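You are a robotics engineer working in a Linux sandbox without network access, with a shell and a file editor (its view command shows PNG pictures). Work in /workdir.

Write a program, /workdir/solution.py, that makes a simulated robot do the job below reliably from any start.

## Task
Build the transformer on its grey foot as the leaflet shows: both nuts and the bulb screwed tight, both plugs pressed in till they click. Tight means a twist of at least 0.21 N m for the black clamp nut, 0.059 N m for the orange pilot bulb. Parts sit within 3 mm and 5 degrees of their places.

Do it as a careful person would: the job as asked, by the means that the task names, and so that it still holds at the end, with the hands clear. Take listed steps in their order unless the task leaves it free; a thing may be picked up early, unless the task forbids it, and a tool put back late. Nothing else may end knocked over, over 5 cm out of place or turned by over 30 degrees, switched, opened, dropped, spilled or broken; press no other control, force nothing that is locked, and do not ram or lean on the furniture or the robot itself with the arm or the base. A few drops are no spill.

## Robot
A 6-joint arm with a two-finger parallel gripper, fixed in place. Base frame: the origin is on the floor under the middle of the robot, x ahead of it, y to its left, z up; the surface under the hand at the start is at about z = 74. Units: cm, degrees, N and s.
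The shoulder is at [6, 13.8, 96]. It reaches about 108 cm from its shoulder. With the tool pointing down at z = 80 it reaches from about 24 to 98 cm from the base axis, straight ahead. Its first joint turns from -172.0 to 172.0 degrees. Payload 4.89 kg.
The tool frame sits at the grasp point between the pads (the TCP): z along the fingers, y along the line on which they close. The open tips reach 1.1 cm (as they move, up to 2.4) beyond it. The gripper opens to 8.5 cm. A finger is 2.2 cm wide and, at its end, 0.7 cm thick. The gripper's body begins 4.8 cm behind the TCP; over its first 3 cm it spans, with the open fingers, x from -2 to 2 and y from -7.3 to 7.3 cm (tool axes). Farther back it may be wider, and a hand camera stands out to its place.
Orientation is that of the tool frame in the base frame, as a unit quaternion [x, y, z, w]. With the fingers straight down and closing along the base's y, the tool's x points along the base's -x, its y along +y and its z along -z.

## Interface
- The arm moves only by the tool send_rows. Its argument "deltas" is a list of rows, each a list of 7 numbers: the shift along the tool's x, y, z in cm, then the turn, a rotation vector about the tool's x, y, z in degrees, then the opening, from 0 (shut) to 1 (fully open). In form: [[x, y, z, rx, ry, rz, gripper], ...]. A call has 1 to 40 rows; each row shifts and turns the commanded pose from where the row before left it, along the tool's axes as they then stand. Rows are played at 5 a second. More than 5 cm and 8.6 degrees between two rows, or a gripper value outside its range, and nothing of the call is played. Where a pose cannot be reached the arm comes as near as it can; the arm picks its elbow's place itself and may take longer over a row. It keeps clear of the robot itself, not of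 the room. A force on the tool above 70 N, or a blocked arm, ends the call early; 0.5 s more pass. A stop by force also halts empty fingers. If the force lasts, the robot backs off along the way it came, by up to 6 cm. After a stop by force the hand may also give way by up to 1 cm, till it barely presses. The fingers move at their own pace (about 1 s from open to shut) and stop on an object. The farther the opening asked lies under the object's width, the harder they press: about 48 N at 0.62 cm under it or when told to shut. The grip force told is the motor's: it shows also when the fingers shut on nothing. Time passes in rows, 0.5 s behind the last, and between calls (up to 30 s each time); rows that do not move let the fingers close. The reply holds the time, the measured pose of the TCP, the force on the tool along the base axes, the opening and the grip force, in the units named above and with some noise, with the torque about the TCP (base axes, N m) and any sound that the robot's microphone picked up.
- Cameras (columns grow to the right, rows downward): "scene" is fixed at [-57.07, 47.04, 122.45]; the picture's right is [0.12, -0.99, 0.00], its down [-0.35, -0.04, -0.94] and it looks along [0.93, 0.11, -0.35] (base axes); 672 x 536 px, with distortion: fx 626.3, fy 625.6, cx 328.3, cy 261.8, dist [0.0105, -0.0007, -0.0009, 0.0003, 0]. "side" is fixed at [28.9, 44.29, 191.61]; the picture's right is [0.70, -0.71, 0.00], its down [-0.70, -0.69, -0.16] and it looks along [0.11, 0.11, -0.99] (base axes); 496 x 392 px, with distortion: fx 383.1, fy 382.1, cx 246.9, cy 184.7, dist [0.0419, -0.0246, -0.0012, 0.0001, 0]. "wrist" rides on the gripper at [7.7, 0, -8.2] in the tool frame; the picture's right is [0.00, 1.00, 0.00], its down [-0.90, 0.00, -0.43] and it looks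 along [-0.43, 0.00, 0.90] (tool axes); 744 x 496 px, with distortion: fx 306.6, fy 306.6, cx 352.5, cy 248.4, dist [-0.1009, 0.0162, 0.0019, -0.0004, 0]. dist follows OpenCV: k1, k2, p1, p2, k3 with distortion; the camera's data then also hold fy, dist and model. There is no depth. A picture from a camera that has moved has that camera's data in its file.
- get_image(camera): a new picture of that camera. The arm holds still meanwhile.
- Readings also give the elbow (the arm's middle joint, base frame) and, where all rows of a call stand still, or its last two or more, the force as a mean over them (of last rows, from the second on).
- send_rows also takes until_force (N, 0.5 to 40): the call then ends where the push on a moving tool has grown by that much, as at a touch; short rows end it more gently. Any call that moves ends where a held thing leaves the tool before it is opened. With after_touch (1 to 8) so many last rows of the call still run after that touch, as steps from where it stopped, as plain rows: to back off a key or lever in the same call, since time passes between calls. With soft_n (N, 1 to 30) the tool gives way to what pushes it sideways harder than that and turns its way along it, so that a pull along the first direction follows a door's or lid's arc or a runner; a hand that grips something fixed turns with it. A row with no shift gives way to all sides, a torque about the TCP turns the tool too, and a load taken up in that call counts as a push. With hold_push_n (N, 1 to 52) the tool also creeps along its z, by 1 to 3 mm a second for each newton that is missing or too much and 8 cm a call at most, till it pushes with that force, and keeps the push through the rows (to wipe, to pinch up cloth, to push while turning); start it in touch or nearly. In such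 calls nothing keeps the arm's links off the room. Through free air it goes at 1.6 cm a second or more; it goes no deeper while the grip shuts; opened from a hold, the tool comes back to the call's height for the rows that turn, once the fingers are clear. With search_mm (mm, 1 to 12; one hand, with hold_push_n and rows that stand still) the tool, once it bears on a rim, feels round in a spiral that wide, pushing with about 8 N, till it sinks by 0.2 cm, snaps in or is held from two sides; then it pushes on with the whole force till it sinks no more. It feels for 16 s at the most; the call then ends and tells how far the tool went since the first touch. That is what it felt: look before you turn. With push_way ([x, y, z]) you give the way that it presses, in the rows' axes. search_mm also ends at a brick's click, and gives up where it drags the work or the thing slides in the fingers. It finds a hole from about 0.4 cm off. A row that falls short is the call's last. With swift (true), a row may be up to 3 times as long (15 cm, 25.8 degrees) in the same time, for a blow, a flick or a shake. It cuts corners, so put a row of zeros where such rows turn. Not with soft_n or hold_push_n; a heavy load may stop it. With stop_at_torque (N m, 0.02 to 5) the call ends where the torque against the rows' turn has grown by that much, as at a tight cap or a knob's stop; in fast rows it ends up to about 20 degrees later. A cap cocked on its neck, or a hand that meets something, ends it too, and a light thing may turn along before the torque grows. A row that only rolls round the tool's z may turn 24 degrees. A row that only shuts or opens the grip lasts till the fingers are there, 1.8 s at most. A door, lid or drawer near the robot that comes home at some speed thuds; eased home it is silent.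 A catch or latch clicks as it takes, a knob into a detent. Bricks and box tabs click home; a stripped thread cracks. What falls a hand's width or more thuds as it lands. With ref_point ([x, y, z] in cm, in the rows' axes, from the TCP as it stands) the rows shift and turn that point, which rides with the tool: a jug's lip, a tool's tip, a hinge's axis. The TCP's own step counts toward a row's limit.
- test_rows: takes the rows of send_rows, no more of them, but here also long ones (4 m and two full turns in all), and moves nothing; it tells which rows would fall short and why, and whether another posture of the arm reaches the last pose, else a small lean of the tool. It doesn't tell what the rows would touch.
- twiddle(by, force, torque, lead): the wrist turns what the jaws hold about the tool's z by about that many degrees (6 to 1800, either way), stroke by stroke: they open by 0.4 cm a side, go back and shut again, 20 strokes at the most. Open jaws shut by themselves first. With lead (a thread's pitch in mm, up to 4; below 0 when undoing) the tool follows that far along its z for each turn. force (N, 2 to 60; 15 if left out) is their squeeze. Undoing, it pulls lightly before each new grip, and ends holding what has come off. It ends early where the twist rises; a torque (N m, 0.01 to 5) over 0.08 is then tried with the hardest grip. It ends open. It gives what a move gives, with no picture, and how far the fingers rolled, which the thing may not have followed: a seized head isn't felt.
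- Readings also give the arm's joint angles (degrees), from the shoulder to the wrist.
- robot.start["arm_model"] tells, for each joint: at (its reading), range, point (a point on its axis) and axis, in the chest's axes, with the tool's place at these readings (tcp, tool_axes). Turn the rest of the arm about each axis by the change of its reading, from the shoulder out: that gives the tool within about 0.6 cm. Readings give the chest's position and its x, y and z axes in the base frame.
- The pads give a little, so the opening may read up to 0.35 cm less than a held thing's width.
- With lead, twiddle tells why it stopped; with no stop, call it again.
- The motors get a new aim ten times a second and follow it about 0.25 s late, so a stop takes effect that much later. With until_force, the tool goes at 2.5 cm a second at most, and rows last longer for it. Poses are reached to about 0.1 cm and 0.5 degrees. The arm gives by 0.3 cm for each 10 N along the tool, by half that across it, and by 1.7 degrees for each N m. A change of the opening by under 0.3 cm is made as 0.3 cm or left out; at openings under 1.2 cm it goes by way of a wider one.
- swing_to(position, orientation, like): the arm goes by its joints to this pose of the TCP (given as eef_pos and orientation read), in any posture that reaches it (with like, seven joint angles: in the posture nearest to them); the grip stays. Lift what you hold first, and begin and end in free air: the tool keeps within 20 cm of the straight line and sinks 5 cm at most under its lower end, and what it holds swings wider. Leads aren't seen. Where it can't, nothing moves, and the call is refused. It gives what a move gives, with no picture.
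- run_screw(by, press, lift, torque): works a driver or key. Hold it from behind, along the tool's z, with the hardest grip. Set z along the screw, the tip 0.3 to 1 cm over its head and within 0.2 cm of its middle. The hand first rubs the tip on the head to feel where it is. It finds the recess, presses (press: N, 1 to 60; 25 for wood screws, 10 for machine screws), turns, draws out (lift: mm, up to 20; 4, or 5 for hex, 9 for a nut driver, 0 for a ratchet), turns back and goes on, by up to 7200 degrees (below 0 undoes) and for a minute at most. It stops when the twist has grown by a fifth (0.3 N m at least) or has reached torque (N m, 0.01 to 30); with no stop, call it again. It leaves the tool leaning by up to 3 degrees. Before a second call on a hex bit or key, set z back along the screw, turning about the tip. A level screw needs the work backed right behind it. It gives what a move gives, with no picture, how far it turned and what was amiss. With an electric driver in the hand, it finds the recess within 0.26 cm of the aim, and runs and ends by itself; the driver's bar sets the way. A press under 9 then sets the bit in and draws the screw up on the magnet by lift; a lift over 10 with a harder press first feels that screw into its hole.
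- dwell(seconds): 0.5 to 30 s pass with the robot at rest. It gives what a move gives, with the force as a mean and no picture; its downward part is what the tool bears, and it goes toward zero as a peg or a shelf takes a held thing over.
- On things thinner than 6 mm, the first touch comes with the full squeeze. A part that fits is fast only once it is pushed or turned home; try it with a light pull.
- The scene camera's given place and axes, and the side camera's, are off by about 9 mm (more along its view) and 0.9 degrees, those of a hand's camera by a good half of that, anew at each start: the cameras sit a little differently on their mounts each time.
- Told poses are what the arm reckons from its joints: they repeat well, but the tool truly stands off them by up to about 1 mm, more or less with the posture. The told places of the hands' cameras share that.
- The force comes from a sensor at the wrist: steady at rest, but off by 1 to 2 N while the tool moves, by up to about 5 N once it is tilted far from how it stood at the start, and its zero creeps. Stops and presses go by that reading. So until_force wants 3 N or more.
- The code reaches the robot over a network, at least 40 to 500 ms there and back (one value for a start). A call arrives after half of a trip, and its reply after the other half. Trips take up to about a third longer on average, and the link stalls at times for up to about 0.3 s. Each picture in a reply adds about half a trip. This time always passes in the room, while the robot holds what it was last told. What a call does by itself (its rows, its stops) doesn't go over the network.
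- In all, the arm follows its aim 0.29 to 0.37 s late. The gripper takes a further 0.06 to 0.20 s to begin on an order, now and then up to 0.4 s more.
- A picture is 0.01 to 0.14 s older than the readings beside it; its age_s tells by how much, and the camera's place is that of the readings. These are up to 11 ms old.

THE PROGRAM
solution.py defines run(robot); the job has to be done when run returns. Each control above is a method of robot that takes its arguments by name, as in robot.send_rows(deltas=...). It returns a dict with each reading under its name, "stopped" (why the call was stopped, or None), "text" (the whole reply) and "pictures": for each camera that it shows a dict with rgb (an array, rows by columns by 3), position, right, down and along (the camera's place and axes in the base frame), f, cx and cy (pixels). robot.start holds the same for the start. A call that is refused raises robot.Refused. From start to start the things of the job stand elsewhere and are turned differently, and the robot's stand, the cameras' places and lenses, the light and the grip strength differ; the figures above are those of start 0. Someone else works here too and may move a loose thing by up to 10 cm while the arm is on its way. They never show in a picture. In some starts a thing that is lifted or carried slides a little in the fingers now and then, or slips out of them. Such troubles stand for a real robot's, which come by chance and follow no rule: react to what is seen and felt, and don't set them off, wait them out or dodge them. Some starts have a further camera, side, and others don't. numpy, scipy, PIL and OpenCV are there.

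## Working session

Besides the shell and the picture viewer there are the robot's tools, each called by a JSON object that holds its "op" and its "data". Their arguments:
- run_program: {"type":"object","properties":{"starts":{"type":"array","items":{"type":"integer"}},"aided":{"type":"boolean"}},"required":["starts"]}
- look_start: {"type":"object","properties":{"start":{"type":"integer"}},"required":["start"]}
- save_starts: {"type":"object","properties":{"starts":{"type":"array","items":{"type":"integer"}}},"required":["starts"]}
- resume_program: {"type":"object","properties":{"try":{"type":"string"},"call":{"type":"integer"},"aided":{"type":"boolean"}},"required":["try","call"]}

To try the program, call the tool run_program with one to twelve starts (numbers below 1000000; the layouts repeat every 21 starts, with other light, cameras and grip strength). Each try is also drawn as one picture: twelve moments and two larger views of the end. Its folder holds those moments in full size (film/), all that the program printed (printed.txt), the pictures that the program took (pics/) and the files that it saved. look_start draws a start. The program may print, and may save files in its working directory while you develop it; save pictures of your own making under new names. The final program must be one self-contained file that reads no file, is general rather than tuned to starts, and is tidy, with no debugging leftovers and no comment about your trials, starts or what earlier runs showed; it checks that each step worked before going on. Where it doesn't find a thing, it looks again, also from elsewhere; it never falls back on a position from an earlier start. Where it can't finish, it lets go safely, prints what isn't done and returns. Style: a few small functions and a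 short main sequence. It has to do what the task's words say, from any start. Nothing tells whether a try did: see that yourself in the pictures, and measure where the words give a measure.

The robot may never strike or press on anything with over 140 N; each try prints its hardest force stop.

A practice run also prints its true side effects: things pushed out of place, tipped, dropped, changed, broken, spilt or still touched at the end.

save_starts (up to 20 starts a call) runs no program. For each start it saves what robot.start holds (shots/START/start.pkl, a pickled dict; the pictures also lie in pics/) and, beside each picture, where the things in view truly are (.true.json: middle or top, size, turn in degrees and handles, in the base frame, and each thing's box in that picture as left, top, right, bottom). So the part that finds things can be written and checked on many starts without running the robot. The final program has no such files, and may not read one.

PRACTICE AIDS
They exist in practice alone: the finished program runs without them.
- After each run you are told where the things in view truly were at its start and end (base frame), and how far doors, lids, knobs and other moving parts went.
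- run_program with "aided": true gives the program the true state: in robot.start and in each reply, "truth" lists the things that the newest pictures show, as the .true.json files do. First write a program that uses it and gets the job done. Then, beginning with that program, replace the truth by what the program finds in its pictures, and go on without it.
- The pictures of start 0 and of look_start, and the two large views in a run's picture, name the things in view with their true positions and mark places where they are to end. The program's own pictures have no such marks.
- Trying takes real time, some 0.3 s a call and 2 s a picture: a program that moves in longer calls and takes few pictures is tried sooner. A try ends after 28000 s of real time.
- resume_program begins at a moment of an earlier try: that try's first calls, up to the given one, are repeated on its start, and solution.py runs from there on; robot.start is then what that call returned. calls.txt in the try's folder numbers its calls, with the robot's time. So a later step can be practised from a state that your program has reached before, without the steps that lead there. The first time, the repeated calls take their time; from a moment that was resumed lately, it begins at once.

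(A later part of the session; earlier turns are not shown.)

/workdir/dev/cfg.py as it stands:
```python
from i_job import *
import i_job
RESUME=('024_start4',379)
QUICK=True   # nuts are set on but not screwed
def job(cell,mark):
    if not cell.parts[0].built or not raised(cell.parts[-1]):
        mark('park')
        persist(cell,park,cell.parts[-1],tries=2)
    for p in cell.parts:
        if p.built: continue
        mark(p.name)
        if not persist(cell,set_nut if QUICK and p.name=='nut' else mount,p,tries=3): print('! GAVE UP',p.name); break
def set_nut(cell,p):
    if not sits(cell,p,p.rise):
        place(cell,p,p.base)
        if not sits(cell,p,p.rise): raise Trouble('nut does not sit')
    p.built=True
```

```bash
cd /workdir && cat src/f_world.py src/h_cell.py
```

```text
from e_arm import *

# ---------------------------------------------------------------- free space and plans

WALLS = [block((-150, 150), (12, 30), (0, 120)), block((64.5, 90), (-120, 30), (0, 120)),
         block((-150, 150), (-25.5, 30), (63.5, 120)), block((-150, 150), (9, 30), (50, 120))]
PROP = np.array([(x, y, z) for x in (-21, 21) for y, z in ((-9.65, 0), (4.4, 26.5), (9.7, 0))])
ROOM = Body([*WALLS, PROP])                             # walls, cupboard and leaflet, in the leaflet's axes
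TIGHT_ROOM = Body([*WALLS, PROP * (0.87, 1, 1)])        # the same where the leaflet's edge may be brushed
APPROACH, MOST_LEAN = 5.0, 68


@lru_cache(None)
def hand_points(width):
    """Points on the hand at this opening, each with the room it needs."""
    points = []
    for i, corners in enumerate(hand_solids(width)):
        hull, (step, room) = ConvexHull(corners), ((0.8, 0.12), (1.3, 0.35), (1.9, 0.8))[(i > 1) + (i > 7)]
        points += [(*p, room) for p, _ in Shape.hull_skin(hull, step)] + [(*p, room) for p in corners[hull.vertices]]
        if i < 2:
            points += [(*e[0], room) for e in Shape.hull_edges(hull, 0.5)]
    return np.array(points)


def load_points(thing, grasp):
    """Points on a held thing, in the tool's axes, each with the room it needs."""
    points = apply(inv(grasp), np.vstack([thing.shape.corners[::4], thing.shape.edge[::6]]))
    return np.c_[points, np.full(len(points), 0.2)]


def lowest(tools, points):
    return (tools[:, 2, :3] @ points[:, :3].T - points[:, 3]).min(1) + tools[:, 2, 3]


def room_at(places, needs, obstacles):
    spare = np.minimum(places[..., 2] - BENCH - needs, 2)
    needs = np.broadcast_to(needs, spare.shape)
    for body, T in obstacles:
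        local = apply(inv(T), places)
        near = (np.abs(local - body.middle) < body.half + 2 + needs[..., None]).all(-1)
        if near.any():
            spare[near] = np.minimum(spare[near], body.distance(local[near]) - needs[near])
    return spare.min(-1)


def room_for(tools, points, obstacles):
    """The room to spare, up to 2 cm, for the arm and the points that ride with the tool; below 0 out of reach."""
    joints = joints_for(tools)
    spare = np.full(len(tools), -1.0)
    able = allowed(joints)
    if able.any():
        places = points[:, :3] @ tools[able, :3, :3].transpose(0, 2, 1) + tools[able, None, :3, 3]
        spare[able] = np.min([room_at(places, points[:, 3], obstacles), room_at(posture(joints[able])[1], BALLS, obstacles),
                              np.maximum((joints[able, 2] - BENT) / 4, -0.5)], axis=0)
    return spare


def route(start, goal, points, obstacles, floor):
    """Poses of a short free way that keeps above the floor except at its ends; None if there is none."""
    ends = joints_for(np.array([start, goal]))
    steps = [*itertools.product((3, 6, 10, 15, 21), (0,), (0,)), *itertools.product((8, 16), (14,), (-50, 0, 50))]
    above = [moved(T, UP * rise - heading(bearing(T[:3, 3]) + way) * pull) for T in (start, goal) for rise, pull, way in steps]
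    upright = [(q1, q2, q3, q2 + q3, 90, q6) for q1, *_, q6 in ends for q2, q3 in ((-2, 108), (-4, 122), (12, 104))]
    stops = np.vstack([joints_for(np.array(above)), upright])
    stops = np.vstack([ends, stops[room_for(posture(stops)[0], points, obstacles) > 0.5]])
    places = posture(stops)[0][:, :3, 3]
    costs = (np.abs(stops[:, None] - stops) / (4, 5, 8, 8, 8, 8)).max(-1) + np.linalg.norm(places[:, None] - places, axis=2) / 5 + 1
    at_ends = np.clip(room_for(np.array([start, goal]), points, obstacles), -0.9, 0.6)

    @lru_cache(None)
    def leg(i, j):
        tools = posture(sweep(stops[i], stops[j]))[0][1:]
        away = tools[:, None, :3, 3] - places[:2]
        needed = np.minimum((at_ends - 0.05 + 0.2 * np.linalg.norm(away, axis=2)).min(1), 1.5)
        low = (lowest(tools, points) < floor) & (np.linalg.norm(away[..., :2], axis=2).min(1) > 5)
        return None if low.any() or (room_for(tools, points, obstacles) < needed).any() else tools

    while True:
        before, way = dijkstra(costs, indices=0, return_predecessors=True)[1], [1]
        if before[1] < 0:
            return None
        while way[0]:
            way.insert(0, before[way[0]])
        blocked = next((pair for pair in zip(way, way[1:]) if leg(*pair) is None), None)
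        if blocked is None:
            return [T for pair in zip(way, way[1:]) for T in leg(*pair)][:-1] + [goal]
        costs[blocked] = 0


@dataclass(eq=False)
class Grasp:
    pose: np.ndarray        # of the tool, in the thing's axes
    width: float
    opening: float
    cost: float


@lru_cache(None)
def grasps(thing, scant):
    """Ways to hold a thing: from any side of a grip, deep or shallow, the fingers opened wide or barely.

    The scant ones are many more and take it by as little as an edge.
    """
    bites = [(1.1, 0, 0), (0.7, 0, 0.1), (0.4, 0, 0.5), (0, 0, 1.5), (-0.3, 0, 3)]
    bites += [(bite, side * (1.1 - bite), cost) for bite, cost in ((0.55, 0.7), (0.35, 1.4)) for side in (1, -1)]
    angles, twists, spares = np.arange(0, 360, 7.5), (0,), ((1.6, 0), (0.7, 1))
    if scant:
        bites = [(bite, aside, 0) for bite in (0.6, 0, -0.3, -0.6) for aside in (-1, -0.5, 0, 0.5, 1)]
        angles, twists, spares = np.arange(0, 360, 3.75), (0, -7.5, 7.5), ((0.6, 0),)
    pad = np.array(list(itertools.product(np.linspace(-0.95, 0.95, 11), (0,), np.linspace(-2.05, -0.15, 11))))
    dent, found = min(0.2, thing.squeeze / 4), []
    for (rank, (point, closing, width)), twist, angle, side in itertools.product(enumerate(thing.grips), twists, angles, (1, -1)):
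        along = X if closing[2] else UP
        grip = pose(point) @ turn(z=twist) @ pose(axes=np.c_[np.cross(side * closing, along), side * closing, along]) @ turn(y=angle)
        for (bite, aside, cost), (spare, risk) in itertools.product(bites, spares):
            tool, points = grip @ shift(aside, 0, bite - 1.1 - 0.94 * finger_drop(width)), hand_points(width + spare)
            touch = min(np.sum(thing.shape.distance(apply(grip, pad + (aside, y, bite))) < 0) for y in (width / 2 - dent, dent - width / 2))
            if touch >= (7 if scant else 11) and (thing.shape.distance(apply(tool, points[:, :3])) > points[:, 3]).all():
                found.append(Grasp(tool, width, width + spare, cost + risk + (abs(point[0]) + rank + abs(twist)) / 10 + scant * 36 / touch))
    return found


def holds(grasp, places, lean):
    """(cost, index) of the places at which the arm reaches a thing by this grasp within the lean, cheapest first."""
    tools = places @ grasp.pose
    leans = slant(-tools[:, :3, 2])
    if leans.min() > lean:
        return []
    joints = joints_for(tools)
    able = (leans <= lean) & allowed(joints) & (joints[:, 2] > BENT) & (lowest(tools, hand_points(grasp.width)) > BENCH)
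    costs = (leans / 45) ** 2 + (joints[:, 5] / 250) ** 2 + (slant(tools[:, :3, 1]) - 90) ** 2 / 400 + 14 / joints[:, 2].clip(1)
    return sorted((costs[i], i) for i in np.flatnonzero(able))


def hidden(point, tool, obstacles):
    """Whether something stands between the hand's camera and a point."""
    return any(body.hides(apply(inv(T), [point]), apply(inv(T), (tool @ MOUNT)[:3, 3]))[0] for body, T in obstacles)


def plans(thing, starts, goals, lean, obstacles, scant=False):
    """Ways to take a thing from one of the starts to one of the goals, best first: (grasp, start, goal)."""
    places = np.array([T @ twin for T in (*starts, *goals) for twin in thing.twins])
    count = len(thing.twins) * len(starts)

    def drawback(grasp, i):
        tool, middle, lift = places[i] @ grasp.pose, apply(places[i], thing.shape.middle), UP * (2.5 + thing.entry * (i >= count))
        if any(np.linalg.norm(tool[:3, 3] - place) < 0.7 for place in thing.missed):
            return np.inf
        nearing = np.array([tool @ shift(z=-back) for back in (0, 2, APPROACH)])
        for tools, width in ((nearing, grasp.opening), (np.array([tool, moved(tool, lift)]), grasp.width)):
            if room_for(tools, hand_points(width), obstacles).min() < 0:
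                return np.inf
        if i < count:
            return 0.5 * hidden(middle, nearing[-1], obstacles)
        return 1.5 * hidden(middle + lift - 2 * UP, moved(tool, lift - 2 * UP), obstacles)

    queue, rated = [], set()
    for grasp in grasps(thing, scant) if goals else ():
        picks = holds(grasp, places[:count], MOST_LEAN)
        puts = picks and [(2 * cost, count + i) for cost, i in holds(grasp, places[count:], lean)]
        if puts:
            own = grasp.cost + thing.failures * CHANCE.random()
            heapq.heappush(queue, (own + picks[0][0] + puts[0][0], id(grasp), own, grasp, picks, puts))
    while queue and len(rated) < 4000:
        *_, own, grasp, picks, puts = heapq.heappop(queue)
        options = next((options for options in (puts, picks) if (grasp, options[0][1]) not in rated), None)
        if options:
            cost, i = options.pop(0)
            rated.add((grasp, i))
            bisect.insort(options, (cost + drawback(grasp, i), i))
        else:
            yield grasp, places[picks.pop(0)[1]], places[puts[0][1]]
        if picks and picks[0][0] + puts[0][0] < np.inf:
            heapq.heappush(queue, (own + picks[0][0] + puts[0][0], id(grasp), own, grasp, picks, puts))


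def detours(thing, spot, goals, obstacles):
    """Ways to put a thing down on the spot so that it can go to a goal from there."""
    for up in thing.rests:
        places = [resting(thing, up, spot, yaw) for yaw in range(0, 360, 30)]
        onward = {start.tobytes(): start for _, start, _ in itertools.islice(plans(thing, places, goals, thing.lean, obstacles), 40)}
        yield from itertools.islice(plans(thing, [thing.pose], [*onward.values()], MOST_LEAN, obstacles), 4)


def fetches(thing, spot, obstacles):
    """Ways to bring a thing to the spot at all, lying as it best can."""
    for (scant, room), up in itertools.product(((False, ROOM), (True, ROOM), (True, TIGHT_ROOM)), thing.rests):
        places = [resting(thing, up, spot, yaw) for yaw in range(0, 360, 30)]
        yield from itertools.islice(plans(thing, [thing.pose], places, MOST_LEAN, [(room, obstacles[0][1]), *obstacles[1:]], scant), 4)


def resting(thing, up, spot, yaw):
    """The pose of a thing that lies on a spot with this direction of it up."""
    T = turn(z=yaw) @ pose(axes=Rotation.align_vectors([UP], [up])[0].as_matrix())
    middle, lowest = apply(T, thing.shape.middle), apply(T, thing.shape.corners)[:, 2].min()
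    return moved(T, spot - np.r_[middle[:2], lowest])


def settled(thing):
    """A thing's pose, laid flat where it differs from that by less than pictures can tell."""
    ups = np.array([(thing.pose @ twin)[:3, :3] @ up for twin in thing.twins for up in thing.rests])
    up, middle = ups[slant(ups).argmin()], shift(*apply(thing.pose, thing.shape.middle))
    if np.radians(slant(up)) * thing.shape.radius > 0.2 or thing.name == "bulb":
        return thing.pose
    return middle @ turn(*np.degrees(np.cross(up, UP))) @ inv(middle) @ thing.pose


def plane(T, xs, ys):
    """A grid of points in the ground plane of a pose."""
    return apply(T, np.stack(np.meshgrid(xs, ys, 0, indexing="ij"), -1)[:, :, 0])


def free_spot(obstacles, leaflet, near, whim=0):
    """A bare place on the bench within easy reach; whim varies the choice."""
    spots = plane(leaflet, range(-44, 45, 2), range(-52, -20, 2)).reshape(-1, 3) * (1, 1, 0) + BENCH * UP
    corners = [apply(T, body.skin)[:, :2] for body, T in obstacles[1:]]
    room = np.minimum(cKDTree(np.vstack(corners)).query(spots[:, :2])[0], 13) + whim * CHANCE.random(len(spots))
    x, y, _ = (spots - SHOULDER).T
    strain = np.abs(np.hypot(x, y) - 56) / 5 + (np.abs(np.degrees(np.arctan2(y, x)) - 22) - 90).clip(0)
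    return spots[np.argmax(room - strain - np.linalg.norm(spots - near, axis=1) / 25)]


def viewpoints(point, distance, here, earlier):
    """Tool poses from which the hand's camera sees a point; near ones with a fresh line of sight come first."""
    outward, sight = bearing(point - SHOULDER), np.array([-np.sin(np.radians(20)), 0, np.cos(np.radians(20))])
    leans = [(0, 0), (0, -20), *itertools.product((-45, 0, 45), (20, 40))]
    tools = np.array([pose(point) @ turn(z=outward + way) @ turn(y=180 - lean) @ turn(z=roll) @ pose(-MOUNT[:3, 3] - distance * sight)
                      for way, lean in leans for roll in range(0, 360, 30)])
    lines = unit((tools @ MOUNT)[:, :3, 3] - point)
    costs = np.abs(joints_for(tools) - joints_for(here)).max(1) / 100 + (slant(lines) / 45) ** 2 + slant(-tools[:, :3, 2]) / 60
    for view in earlier:
        costs += 4 * np.clip(1 - np.linalg.norm(lines - unit(view.eye - point), axis=1) / 0.6, 0, 1)
    return tools[np.argsort(costs)]
from g_find import *

# ---------------------------------------------------------------- moving and looking

CLEAREST = ["blue coil", "red coil", "plug", "bulb", "saddle", "nut", "bar", "holder", "core", "yoke"]


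def raised(thing):
    """Whether a thing is held up by a seat or a stand."""
    return thing.pose is not None and (apply(thing.pose, thing.shape.corners)[:, 2].min() > BENCH + 1.6
                                       or bool(thing.stands) and slant(thing.pose[:3, 2]) < 15)


class Cell:
    """The robot and what it knows of the things around it."""

    def __init__(self, robot):
        self.arm = Arm(robot)
        self.foot, self.parts = make_kit()
        self.leaflet, *self.boards = make_furniture()
        self.fix = np.eye(4)        # how the hand's camera is off its told place
        self.held = None
        self.gripped = self.in_hand = None      # its pose in the tool's axes: as it looks in pictures, and as it is taken to be
        self.felt = np.zeros(3)                 # what a touch has added to that

    def things(self, *skip):
        return [t for t in (self.foot, *self.parts, *self.boards) if t.pose is not None and t not in (self.held, *skip)]

    def obstacles(self, *skip):
        room = [] if self.leaflet.pose is None else [(ROOM, self.leaflet.pose)]
        return room + [(t.shape, t.pose) for t in self.things(*skip)]

    def points(self, opening=None):
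        """The points that ride with the tool."""
        hand = hand_points(round(self.arm.width if opening is None else opening, 1))
        return np.vstack([hand, load_points(self.held, inv(self.in_hand))]) if self.held else hand

    def way_to(self, goal, opening=None):
        tallest = max([2 * p.shape.half[2] for p in self.parts if not p.built and p is not self.held], default=0)
        return route(self.arm.pose, goal, self.points(opening), self.obstacles(), BENCH + 1.5 + tallest)

    def travel(self, goal):
        way = self.way_to(goal)
        if way is None:
            raise Trouble("no free way")
        self.arm.go(*way, rest=2)

    def look(self):
        picture = self.arm.picture()
        return View(picture, self.arm.pose, self.arm.width, self.fix)

    def look_at(self, point, distance, earlier=(), target=None):
        """Takes a picture of a point, from another side than the earlier views."""
        point = np.r_[point[:2], max(point[2], BENCH + 0.5)]
        for farther, blockers in (*((farther, self.obstacles(target)) for farther in (0, 7, 16)), (7, ())):
            tools = viewpoints(point, distance + farther, self.arm.pose, earlier)
            for tool in tools[room_for(tools, self.points(), self.obstacles()) > 1.5][:25]:
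                way = not hidden(point + UP, tool, blockers) and self.way_to(tool)
                if way:
                    self.arm.go(*way, rest=2)
                    return self.look()
        raise Trouble("no place to look from")

    def clues(self, views, *skip):
        """What the views show besides the known things."""
        known = [(ROOM, self.leaflet.pose), *((t.shape, t.pose) for t in self.things(*skip, *self.boards))]
        ground = plane(self.leaflet.pose, range(-50, 60, 2), range(-54, 6, 2)).reshape(-1, 3)
        return [Clues(view, ground, known) for view in views], known

    def spot_furniture(self, views, ahead):
        """Places the boards, the leaflet behind them and the foot between them."""
        ground = np.array([apply(ahead, r * heading(b)) for r in range(45, 76, 2) for b in range(-45, 46, 2)])
        known = []

        def spot(thing, grid, least, **options):
            merit, T = find(thing, [Clues(view, ground, known) for view in views], grid, known, **options)
            if merit < least:
                raise Trouble(f"the {thing.name} is not to be seen")
            known.append((thing.shape, T))
            return pose((*T[:2, 3], BENCH)) @ turn(z=bearing(T[:3, 0]))

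        planks = [spot(board, plane(ahead, range(25, 110), range(-70, 70)), 0.25) for board in self.boards]
        left, right = sorted(planks, key=lambda T: -(inv(ahead) @ T)[1, 3])
        yaw = bearing(right[:3, 3] - left[:3, 3])
        between = pose((left[:3, 3] + right[:3, 3]) / 2) @ turn(z=yaw)
        for board, T in zip(self.boards, (left, right)):
            board.pose = T @ turn(z=180 * (T[:3, 0] @ between[:3, 0] < 0))
        self.leaflet.pose = spot(self.leaflet, plane(between, range(-10, 11), range(15, 36)), 0.06, yaws=(yaw - 15, yaw + 15))
        self.foot.pose = spot(self.foot, plane(between, range(-25, 26), range(-25, 20)), 0.2)

    def find_furniture(self):
        """Finds the leaflet, the foot and the boards; the foot also shows how the camera sits on the hand."""
        ahead = pose((*SHOULDER[:2], BENCH)) @ turn(z=work_bearing(self.arm.robot.start["pictures"]["scene"]))
        views = []
        for sides in ((28, 0, -28), (-45, -14, 14, 45)):
            for side in sides:
                self.travel(ahead @ turn(z=side) @ shift(52, 0, 30) @ turn(y=160))
                views.append(self.look())
            try:
                self.spot_furniture(views, ahead)
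                break
            except Trouble:
                if len(views) > 3:
                    raise
        close = []
        for distances in ((30, 30, 30, 22, 22), (36, 26, 26)):
            for distance in distances:
                close.append(self.look_at(self.foot.pose[:3, 3] + 4 * UP, distance, close[-3:], self.foot))
            self.foot.pose, share, fix = calibrate(self.foot, self.clues(close, self.foot)[0])
            self.fix = self.fix @ fix
            for view in views:
                view.pose = view.pose @ fix
            if share > 0.55:
                break
        else:
            raise Trouble("the views of the foot do not agree")
        views += close
        for thing in (self.leaflet, *self.boards):
            thing.pose = best_fit(thing.shape, around(thing.pose, 1.5), views, (2, 2, 0.03, 0.1, 0.1, 3),
                                  self.obstacles(thing)[1:], reaches=(8, 5, 3, 2))[0]
        return views

    def seek(self, thing, views, grid, count):
        """Looks for a loose part beside the known things, or else on the foot; gives how sure it is, and the pose."""
        clues, known = self.clues(views, thing)
        found = find(thing, clues, grid, known, count)
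        if found[0] < 0.3:
            merit, T = find(thing, self.clues(views, thing, self.foot)[0], grid + 1.8 * UP, self.obstacles(thing), count)
            found = (merit, T) if merit > 0.45 else found
        return found

    def survey(self, views=()):
        """Looks over the whole bench for the loose parts."""
        views, wanted = list(views), [p for p in self.parts if not p.built and not raised(p)]
        for x, y in ((-15, -45), (-45, -45), (-42, -15), (-15, -15), (15, -15), (42, -15), (45, -45), (15, -45)):
            try:
                views.append(self.look_at(apply(self.leaflet.pose, (x, y, 9)), 27, target=self.foot))
            except Trouble as trouble:
                print(f"No view of one place: {trouble}.")
        grid = plane(self.leaflet.pose, np.arange(-62, 63, 0.7), np.arange(-58, 10, 0.7))
        for thing in wanted:
            thing.pose = None
        for thing in sorted(wanted, key=lambda t: CLEAREST.index(t.name)):
            merit, T = self.seek(thing, views, grid, 4)
            thing.pose = T if merit > 0.25 else None

    def close_ups(self, thing, farther=0, earlier=()):
        views = list(earlier)
        for _ in range(2):
            views.append(self.look_at(apply(thing.pose, thing.shape.middle), 17 + thing.shape.radius + farther, views, thing))
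        return views[-2:]

    def refit(self, thing, views, spread=(0.3, 0.3, 0.3, 5, 5, 5)):
        """Corrects a thing's pose a little; gives the share of its edges that show there."""
        if thing.name == "bulb" and slant(thing.pose[:3, 2]) < 15:      # little but its glass shows, which tells no tilt
            x, y, z = apply(thing.pose, 2.2 * UP) - 2.2 * UP
            parked = z < BENCH + 1.5
            thing.pose = shift(x, y, BENCH + thing.stands[0][2, 3] if parked else z) @ turn(z=bearing(thing.pose[:3, 0]))
            spread = np.minimum(spread, (1, 1, 0.001 if parked else 1, 0.01, 0.01, 0.01))
        thing.pose, share, _ = fit(thing.shape, thing.pose, views, spread, self.obstacles(thing)[1:], (4, 3, 2, 1.5))
        return share

    def locate(self, thing):
        """Finds a loose part anew from two sides, close up, and again if it has moved; gives the views."""
        misses, vain = 0, []
        for _ in range(8):
            if thing.pose is None or misses == 3:
                self.survey()
            if thing.pose is None:
                break
            spot, views = apply(thing.pose, thing.shape.middle), self.close_ups(thing, 9 * (misses == 1), vain[-4:])
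            if raised(thing) and self.refit(thing, views) > 0.6:
                return views
            grid = plane(pose((*spot[:2], BENCH)), *[np.arange(-16, 16, 0.5)] * 2)
            merit, T = self.seek(thing, views, grid, 2)
            print("locate", thing.name, round(merit, 2), T is not None and apply(T, thing.shape.middle) - spot)  # dbg
            if merit < 0.3:
                misses, vain, thing.pose = misses + 1, vain + views, resting(thing, thing.rests[0], np.r_[spot[:2], BENCH], 0)
                continue
            thing.pose, sunk = T, apply(T, thing.shape.corners)[:, 2].min() < BENCH - 0.35
            if not sunk and np.linalg.norm(apply(T, thing.shape.middle) - spot) < (0.6 if thing.name == "bulb" else 3):
                self.refit(thing, views)
                return views
        raise Trouble(f"the {thing.name} is not to be found")

    def follow(self, base):
        """Checks whether the foot or the board with the stands has been moved, with all that it carries."""
        before, views = base.pose, []
        for _ in range(3):
            views.append(self.look_at(apply(before, base.shape.middle), 30, views, base))
        riders = [p for p in self.parts if raised(p) and (np.abs((inv(before) @ p.pose)[:2, 3]) < base.shape.half[:2]).all()]
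        blockers = [(t.shape, t.pose) for t in self.things(base)]
        if fit(base.shape, before, views, np.full(6, 0.02), blockers, (2, 1.5))[1] < 0.45:
            clues, known = self.clues(views, base, *riders)
            grid = plane(pose((*before[:2, 3], BENCH)), *[range(-14, 15)] * 2)
            merit, T = find(base, clues, grid, known, yaws=bearing(before[:3, 0]) + np.array([-50, 50]))
            print("follow", base.name, round(merit, 2), T is not None and np.array(gap(before, T)))  # dbg
            if merit > 0.15:
                T = fit(base.shape, pose((*T[:2, 3], before[2, 3])) @ turn(z=bearing(T[:3, 0])), views, (1, 1, 0.02, 0.02, 0.02, 3), known)[0]
                for thing in (base, *riders):
                    thing.pose = T @ inv(before) @ thing.pose
```

```bash
cd /workdir && cat src/c_parts.py src/e_arm.py
```

```text
from b_shapes import *

# ---------------------------------------------------------------- the kit

X, Y = np.eye(3)[:2]
POST, SLOT = 8.2, 1.0
STANDS = (-7.5, -11.5), (0.5, -11.5), (7.5, -6)


@dataclass(eq=False)
class Thing:
    name: str
    shape: Shape
    twins: tuple = (np.eye(4),)     # turns that leave it looking the same
    rests: tuple = (UP,)            # its directions that may point up when it lies loose, the usual one first
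    grips: tuple = ()               # (point, closing direction, width)
    base: "Thing" = None            # what it is built onto
    seat: np.ndarray = None         # its pose on the base
    entry: float = 0.0              # how far it slides down into the seat
    lean: float = 25.0              # how far the hand may lean at the seat
    play: float = 0.24              # how far beside its place it may show once it is seated
    rise: float = 0.0               # how far over its seat it stands before it is pressed or screwed home
    torque: float = 0.0             # N m at which it counts as tight
    pinch: float = 0.0              # the height on it of the finger tips that screw it
    squeeze: float = 9.0            # how far under its width the fingers are told to go
    stands: tuple = ()              # its poses in the wooden stands of the right board
    pose: np.ndarray = None
    built: bool = False
    failures: int = 0
    missed: tuple = ()              # places of the tool from which it could not be gripped


def spins(count, flip=False):
    return tuple(turn(z=i * 360 / count) @ turn(x=x) for x in (0, 180)[:1 + flip] for i in range(count))


def foot_shape():
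    walls = frame((-6, 6, -5.4, 3.6), (-4.53, 4.53, SLOT - 1.03, SLOT + 1.03), (1.8, 3.75))
    posts = [lathe(*profile, x=x, y=SLOT) for x in (-POST, POST)
             for profile in (((0.8, 1.8), (0.8, 12.2)), ((0.4, 12.2), (0.4, 14.48), (0.28, 14.6)))]
    return Shape([("grey", s) for s in (block(11, 6.5, (0, 1.8), 0.4), *walls)] + [("iron", s) for s in posts], step=0.4)


def core_shape():
    leg = np.vstack([block((2.5, 4.5), 1, (2, 7.6)), block((2.66, 4.34), 0.84, (2, 7.8))])
    return Shape([("iron", s) for s in (block(4.5, 1, (0, 2)), leg, leg * (-1, 1, 1))], crease=35)


def coil_shape(colour):
    layers = (colour, 2.3, (0, 0.44)), ("copper", 2.19, (0.44, 4.76)), (colour, 2.3, (4.76, 5.2))
    solids = [(c, s) for c, half, z in layers for s in frame((-half, half) * 2, (-1.05, 1.05) * 2, z)]
    return Shape(solids + [(colour, block(2.3, (-6.2, -2.3), (0, 1.8)))],
                 rims=[(ring(0.19, 1.8, x, -5, sides=10), UP) for x in (-0.95, 0.95)])


def plug_shape(colour, *more, rims=()):
    pins = [("steel", lathe((0.19, 0), (0.19, -1.1), (0.09, -1.4), x=x, sides=12)) for x in (-0.95, 0.95)]
    return Shape([(colour, block(1.8, 0.91, (0, 1.81), 0.17)), *pins, *more], rims, step=0.15)


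def make_kit():
    """The foot and its parts in the order of the leaflet."""
    foot = Thing("foot", foot_shape(), built=True)
    core = Thing("core", core_shape(), spins(2), (UP, Y, X), [((3.5, 0, 6.6), Y, 2), ((3.5, 0, 6.2), X, 2), ((0, 0, 1), Y, 2)],
                 foot, shift(0, SLOT, 1.8), 1.95)
    blue, red = (Thing(colour + " coil", coil_shape(colour), rests=(UP, X, -X, -Y, -UP), base=core, seat=shift(x, 0, 2), entry=5.8,
                       grips=[((0, 0, 3.8), X, 4.6), ((0, 0, 3.8), Y, 4.6), ((0, 0, 1.4), X, 4.6)])
                 for colour, x in (("blue", -3.5), ("red", 3.5)))
    yoke = Thing("yoke", Shape([("iron", block(4.5, 1, 1))]), [t @ turn(x=x) for t in spins(2, True) for x in (0, 90)],
                 (UP, X), [((0, 0, 0), Y, 2)], core, shift(z=8.8))
    lips = [block(1.79, (1.07, 1.59), (0.05, 0.8)) * (1, side, 1) for side in (-1, 1)]
    saddle = Thing("saddle", Shape([("black", s) for s in (block(1.79, 1.59, (0.8, 1.33)), *lips)], step=0.2), spins(2),
                   (UP, X, Y, -UP), [((0, 0, 0.7), Y, 3.2), ((0, 0, 0.7), X, 3.6)], yoke, shift(z=0.2), 0.8, squeeze=0.35)
    holes = [(ring(0.42, 0.5 * side, x), side * UP) for x in (-POST, POST) for side in (-1, 1)]
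    bar = Thing("bar", Shape([("steel", block(9.7, 1.21, 0.5))], holes, step=0.3), spins(2, True), (UP, Y),
                [((0, 0, 0), Y, 2.4)], foot, shift(0, SLOT, 12.7), 2.4)
    knob = Shape([("black", lathe((1.5, -0.45), (1.5, 0.8), sides=12)), ("black", lathe((0.9, -0.8), (0.9, -0.45)))],
                 [(ring(0.41, 0.8 * side), side * UP) for side in (-1, 1)], step=0.2)
    nuts = [Thing("nut", knob, spins(12), (UP, X, -UP), [((0, 0, 0), Y, 2.9), ((0, 0, 0), heading(75), 3)],
                  foot, shift(x, SLOT, 14), 1.4, 40, 0.4, rise=0.68, torque=0.21, pinch=-0.45)
            for x in (-POST, POST)]
    socket = plug_shape("white", ("brass", lathe((0.8, 1.8), (0.8, 2.8))), rims=[(ring(0.5, 2.8), UP)])
    plug, holder = (Thing(name, shape, spins(2), (Y, X, -UP), [((0, 0, 0.9), X, 3.6), ((0, 0, 0.9), Y, 1.8)],
                          coil, shift(0, -5, 1.8), 1.4, 62, 0.5, rise=0.58, stands=[shift(*at, 2.5) for at in STANDS[:2]])
                    for name, shape, coil in (("plug", plug_shape("yellow"), blue), ("holder", socket, red)))
    glass = lathe((0.48, 1.25), (0.905, 1.71), (0.905, 2.7), (0.67, 3.29), (0.27, 3.55))
    bulb = Thing("bulb", Shape([("steel", lathe((0.37, 0.02), (0.45, 0.14), (0.45, 1.25))), ("orange", glass)], step=0.15),
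                 spins(24), (X,), [*(((0, 0, z), X, 1.8) for z in (2.2, 2.6, 1.75)), ((0, 0, 1.775), UP, 3.55)],
                 holder, shift(z=1.8), 1.03, 62, 0.5, rise=0.5, torque=0.059, pinch=2.05, squeeze=0.28,
                 stands=[shift(*STANDS[2], 0.9)])
    return foot, [core, blue, red, yoke, saddle, bar, *nuts, plug, holder, bulb]


def make_furniture():
    """The leaflet and the two boards with what is fixed on them."""
    sheet = np.array([(x, y, z) for x in (-21, 21) for y, z in ((-9.65, 0), (4.4, 26.5), (4.8, 26.2), (-9.2, 0))])
    plank = block(12.5, 16, (0, 0.9))
    rests = [block((x - 0.3, x + 0.3), (10, 14), (0.9, 1.7)) for x in (-5.4, 5.4)]
    stands = [block((x - w, x + w), (y - 1.1, y + 1.1), (0.9, top)) for (x, y), w, top in zip(STANDS, (2, 2, 1.1), (2.5, 2.5, 2))]
    holes = [ring(0.26, 2.5, x + side, y, sides=10) for x, y in STANDS[:2] for side in (-0.95, 0.95)] + [ring(0.5, 2, *STANDS[2])]
    return [Thing("leaflet", Shape([("paper", sheet)], step=1)),
            Thing("board", Shape([("wood", s) for s in (plank, *rests)], step=0.6)),
            Thing("board", Shape([("wood", s) for s in (plank, *stands)], [(hole, UP) for hole in holes], step=0.4))]
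from d_fit import *

# ---------------------------------------------------------------- the arm

SHOULDER = np.array([6.0, 0.0, 96.0])
UPPER_ARM, FOREARM, WRIST = 42.5, 39.2, (13.35, 10.0, 24.2)
LOWEST, HIGHEST = np.array([[-100, -90, 1, -60, 15, -168], [118, 105, 156, 265, 165, 168]])
BALLS = np.array([7.5] * 2 + [4.8] * 19)
OPEN, BENT = 8.52, 11.0      # the full opening, and the least bend that plans leave in the elbow


def upright_plane(q1):
    """Directions along and across the plane in which the arm works."""
    c, s, o = np.cos(q1), np.sin(q1), np.zeros_like(q1)
    return np.concatenate([c, s, o], -1), np.concatenate([-s, c, o], -1)


def joints_for(tools):
    """Joint angles for tool poses; the elbow reads 0 where the arm is too short."""
    x, z, wrist = tools[..., :3, 0], tools[..., :3, 2], tools[..., :3, 3] - WRIST[2] * tools[..., :3, 2] - SHOULDER
    east, north = wrist[..., :1], wrist[..., 1:2]
    q1 = np.arctan2(north, east) - np.arcsin(np.minimum(WRIST[0] / np.hypot(east, north), 1))
    ahead, across = upright_plane(q1)
    link = unit(np.cross(z, across))
    far, high = (dot(wrist - WRIST[1] * link, axis) for axis in (ahead, UP))
    q3 = np.arccos(np.clip((far ** 2 + high ** 2 - UPPER_ARM ** 2 - FOREARM ** 2) / (2 * UPPER_ARM * FOREARM), -1, 1))
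    q2 = np.arctan2(far, high) - np.arctan2(FOREARM * np.sin(q3), UPPER_ARM + FOREARM * np.cos(q3))
    q4 = q2 + q3 + np.arctan2(dot(link, UP), dot(link, ahead))
    q6 = np.arctan2(dot(x, np.cross(link, z)), -dot(x, link))
    return np.degrees(np.concatenate([q1, q2, q3, q4, np.arccos(np.clip(dot(z, across), -1, 1)), q6], -1))


def posture(joints):
    """Tool poses for rows of joint angles, and the middles of balls that cover the arm."""
    q1, q2, q3, q4, q5, q6 = np.radians(joints).T[..., None]
    ahead, across = upright_plane(q1)
    elbow = SHOULDER + UPPER_ARM * (np.sin(q2) * ahead + np.cos(q2) * UP)
    end = elbow + FOREARM * (np.sin(q2 + q3) * ahead + np.cos(q2 + q3) * UP)
    link = np.cos(q4 - q2 - q3) * ahead + np.sin(q4 - q2 - q3) * UP
    wrist = end + WRIST[0] * across + WRIST[1] * link
    z = np.cos(q5) * across + np.sin(q5) * np.cross(across, link)
    x = np.sin(q6) * np.cross(link, z) - np.cos(q6) * link
    tools = np.tile(np.eye(4), (len(x), 1, 1))
    tools[:, :3] = np.stack([x, np.cross(z, x), z, wrist + WRIST[2] * z], -1)
    balls = [elbow + 13 * across, elbow, *(elbow + (end - elbow) * share for share in np.linspace(0.1, 1, 10)),
             *(end + step * across for step in (-2, 3, 7, 11)), *(wrist - step * link for step in (11, 7, 3, -1)), wrist - 2 * z]
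    return tools, np.stack(balls, 1)


def allowed(joints):
    """Within the joints' ranges and clear of the robot's own mast."""
    return ((joints > LOWEST) & (joints < HIGHEST)).all(-1) & (joints[..., 1] > -5 - 0.27 * (102 - joints[..., 0]))


def sweep(a, b):
    """Joint angles in small steps from a to b."""
    return np.linspace(a, b, 2 + int(np.max(np.abs(b - a) / (2, 2, 3, 4, 4, 8))))


class Arm:
    def __init__(self, robot):
        self.robot, self.reading, self.opening = robot, robot.start, OPEN
        self.error, self.mounts = np.eye(4), []

    @property
    def told(self):
        return pose(self.reading["eef_pos"], Rotation.from_quat(self.reading["orientation"]).as_matrix())

    @property
    def pose(self):
        return self.told @ self.error

    def picture(self):
        """A picture of the hand's camera. From here on the tool's pose is reckoned so that it agrees with the camera's."""
        picture = self.robot.get_image(camera="wrist")["pictures"]["wrist"]
        self.mounts.append(inv(self.told) @ camera_pose(picture))
        self.error = self.mounts[-1] @ inv(np.mean(self.mounts[:20], axis=0))
        return picture

    @property
    def width(self):
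        return self.reading["gripper_width"]

    def grips(self):
        return self.width > 1 and self.reading["grip_force"] > 5

    def call(self, control, **arguments):
        self.reading = getattr(self.robot, control)(**arguments)
        return self.reading

    def rows(self, start, poses, pace=1.0):
        """Rows through the poses; at pace 1 they are as long as the robot takes them."""
        poses = [start, *poses]
        lengths = [np.max(np.divide(gap(a, b), (4.6 * pace, 8 * pace))) + 1e-6 for a, b in zip(poses, poses[1:])]
        marks = np.cumsum([0, *lengths])
        places = np.interp(np.linspace(0, marks[-1], int(marks[-1]) + 2), marks, range(len(poses)))
        path = [blend(poses[int(p)], poses[min(int(p) + 1, len(poses) - 1)], p % 1) for p in places]
        return [[*(inv(a) @ b)[:3, 3], *turn_between(a, b)] for a, b in zip(path, path[1:])]

    def play(self, rows, **options):
        """Sends rows; tells whether all of them ran."""
        for i in range(0, len(rows), 40):
            deltas = [[*map(float, row), float(np.clip(self.opening / OPEN, 0, 1))] for row in rows[i:i + 40]]
            reading = self.call("send_rows", deltas=deltas, **options)
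            if reading["stopped"] or any(key.startswith("out of reach") for key in reading):
                return False
        return True

    def move(self, *poses, pace=1.0, rest=1, **options):
        return self.play(self.rows(self.pose, poses, pace) + [[0] * 6] * rest, **options)

    def go(self, *poses, **options):
        if not self.move(*poses, **options):
            raise Trouble(f"the arm stopped on its way: {self.reading['stopped'] or 'out of reach'}")

    def set_fingers(self, opening):
        self.opening = opening
        self.play([[0] * 6] * 2)
```

```bash
cd /workdir && sed -i 's/^QUICK=True/QUICK=False/; s/tries=3): print/tries=4): print/' dev/cfg.py && cat dev/cfg.py && cat solution.py
```

```text
from i_job import *
import i_job
RESUME=('024_start4',379)
QUICK=False   # nuts are set on but not screwed
def job(cell,mark):
    if not cell.parts[0].built or not raised(cell.parts[-1]):
        mark('park')
        persist(cell,park,cell.parts[-1],tries=2)
    for p in cell.parts:
        if p.built: continue
        mark(p.name)
        if not persist(cell,set_nut if QUICK and p.name=='nut' else mount,p,tries=4): print('! GAVE UP',p.name); break
def set_nut(cell,p):
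    if not sits(cell,p,p.rise):
        place(cell,p,p.base)
        if not sits(cell,p,p.rise): raise Trouble('nut does not sit')
    p.built=True
import sys; sys.path.insert(0,'/workdir/dev')
from devrun import run
```

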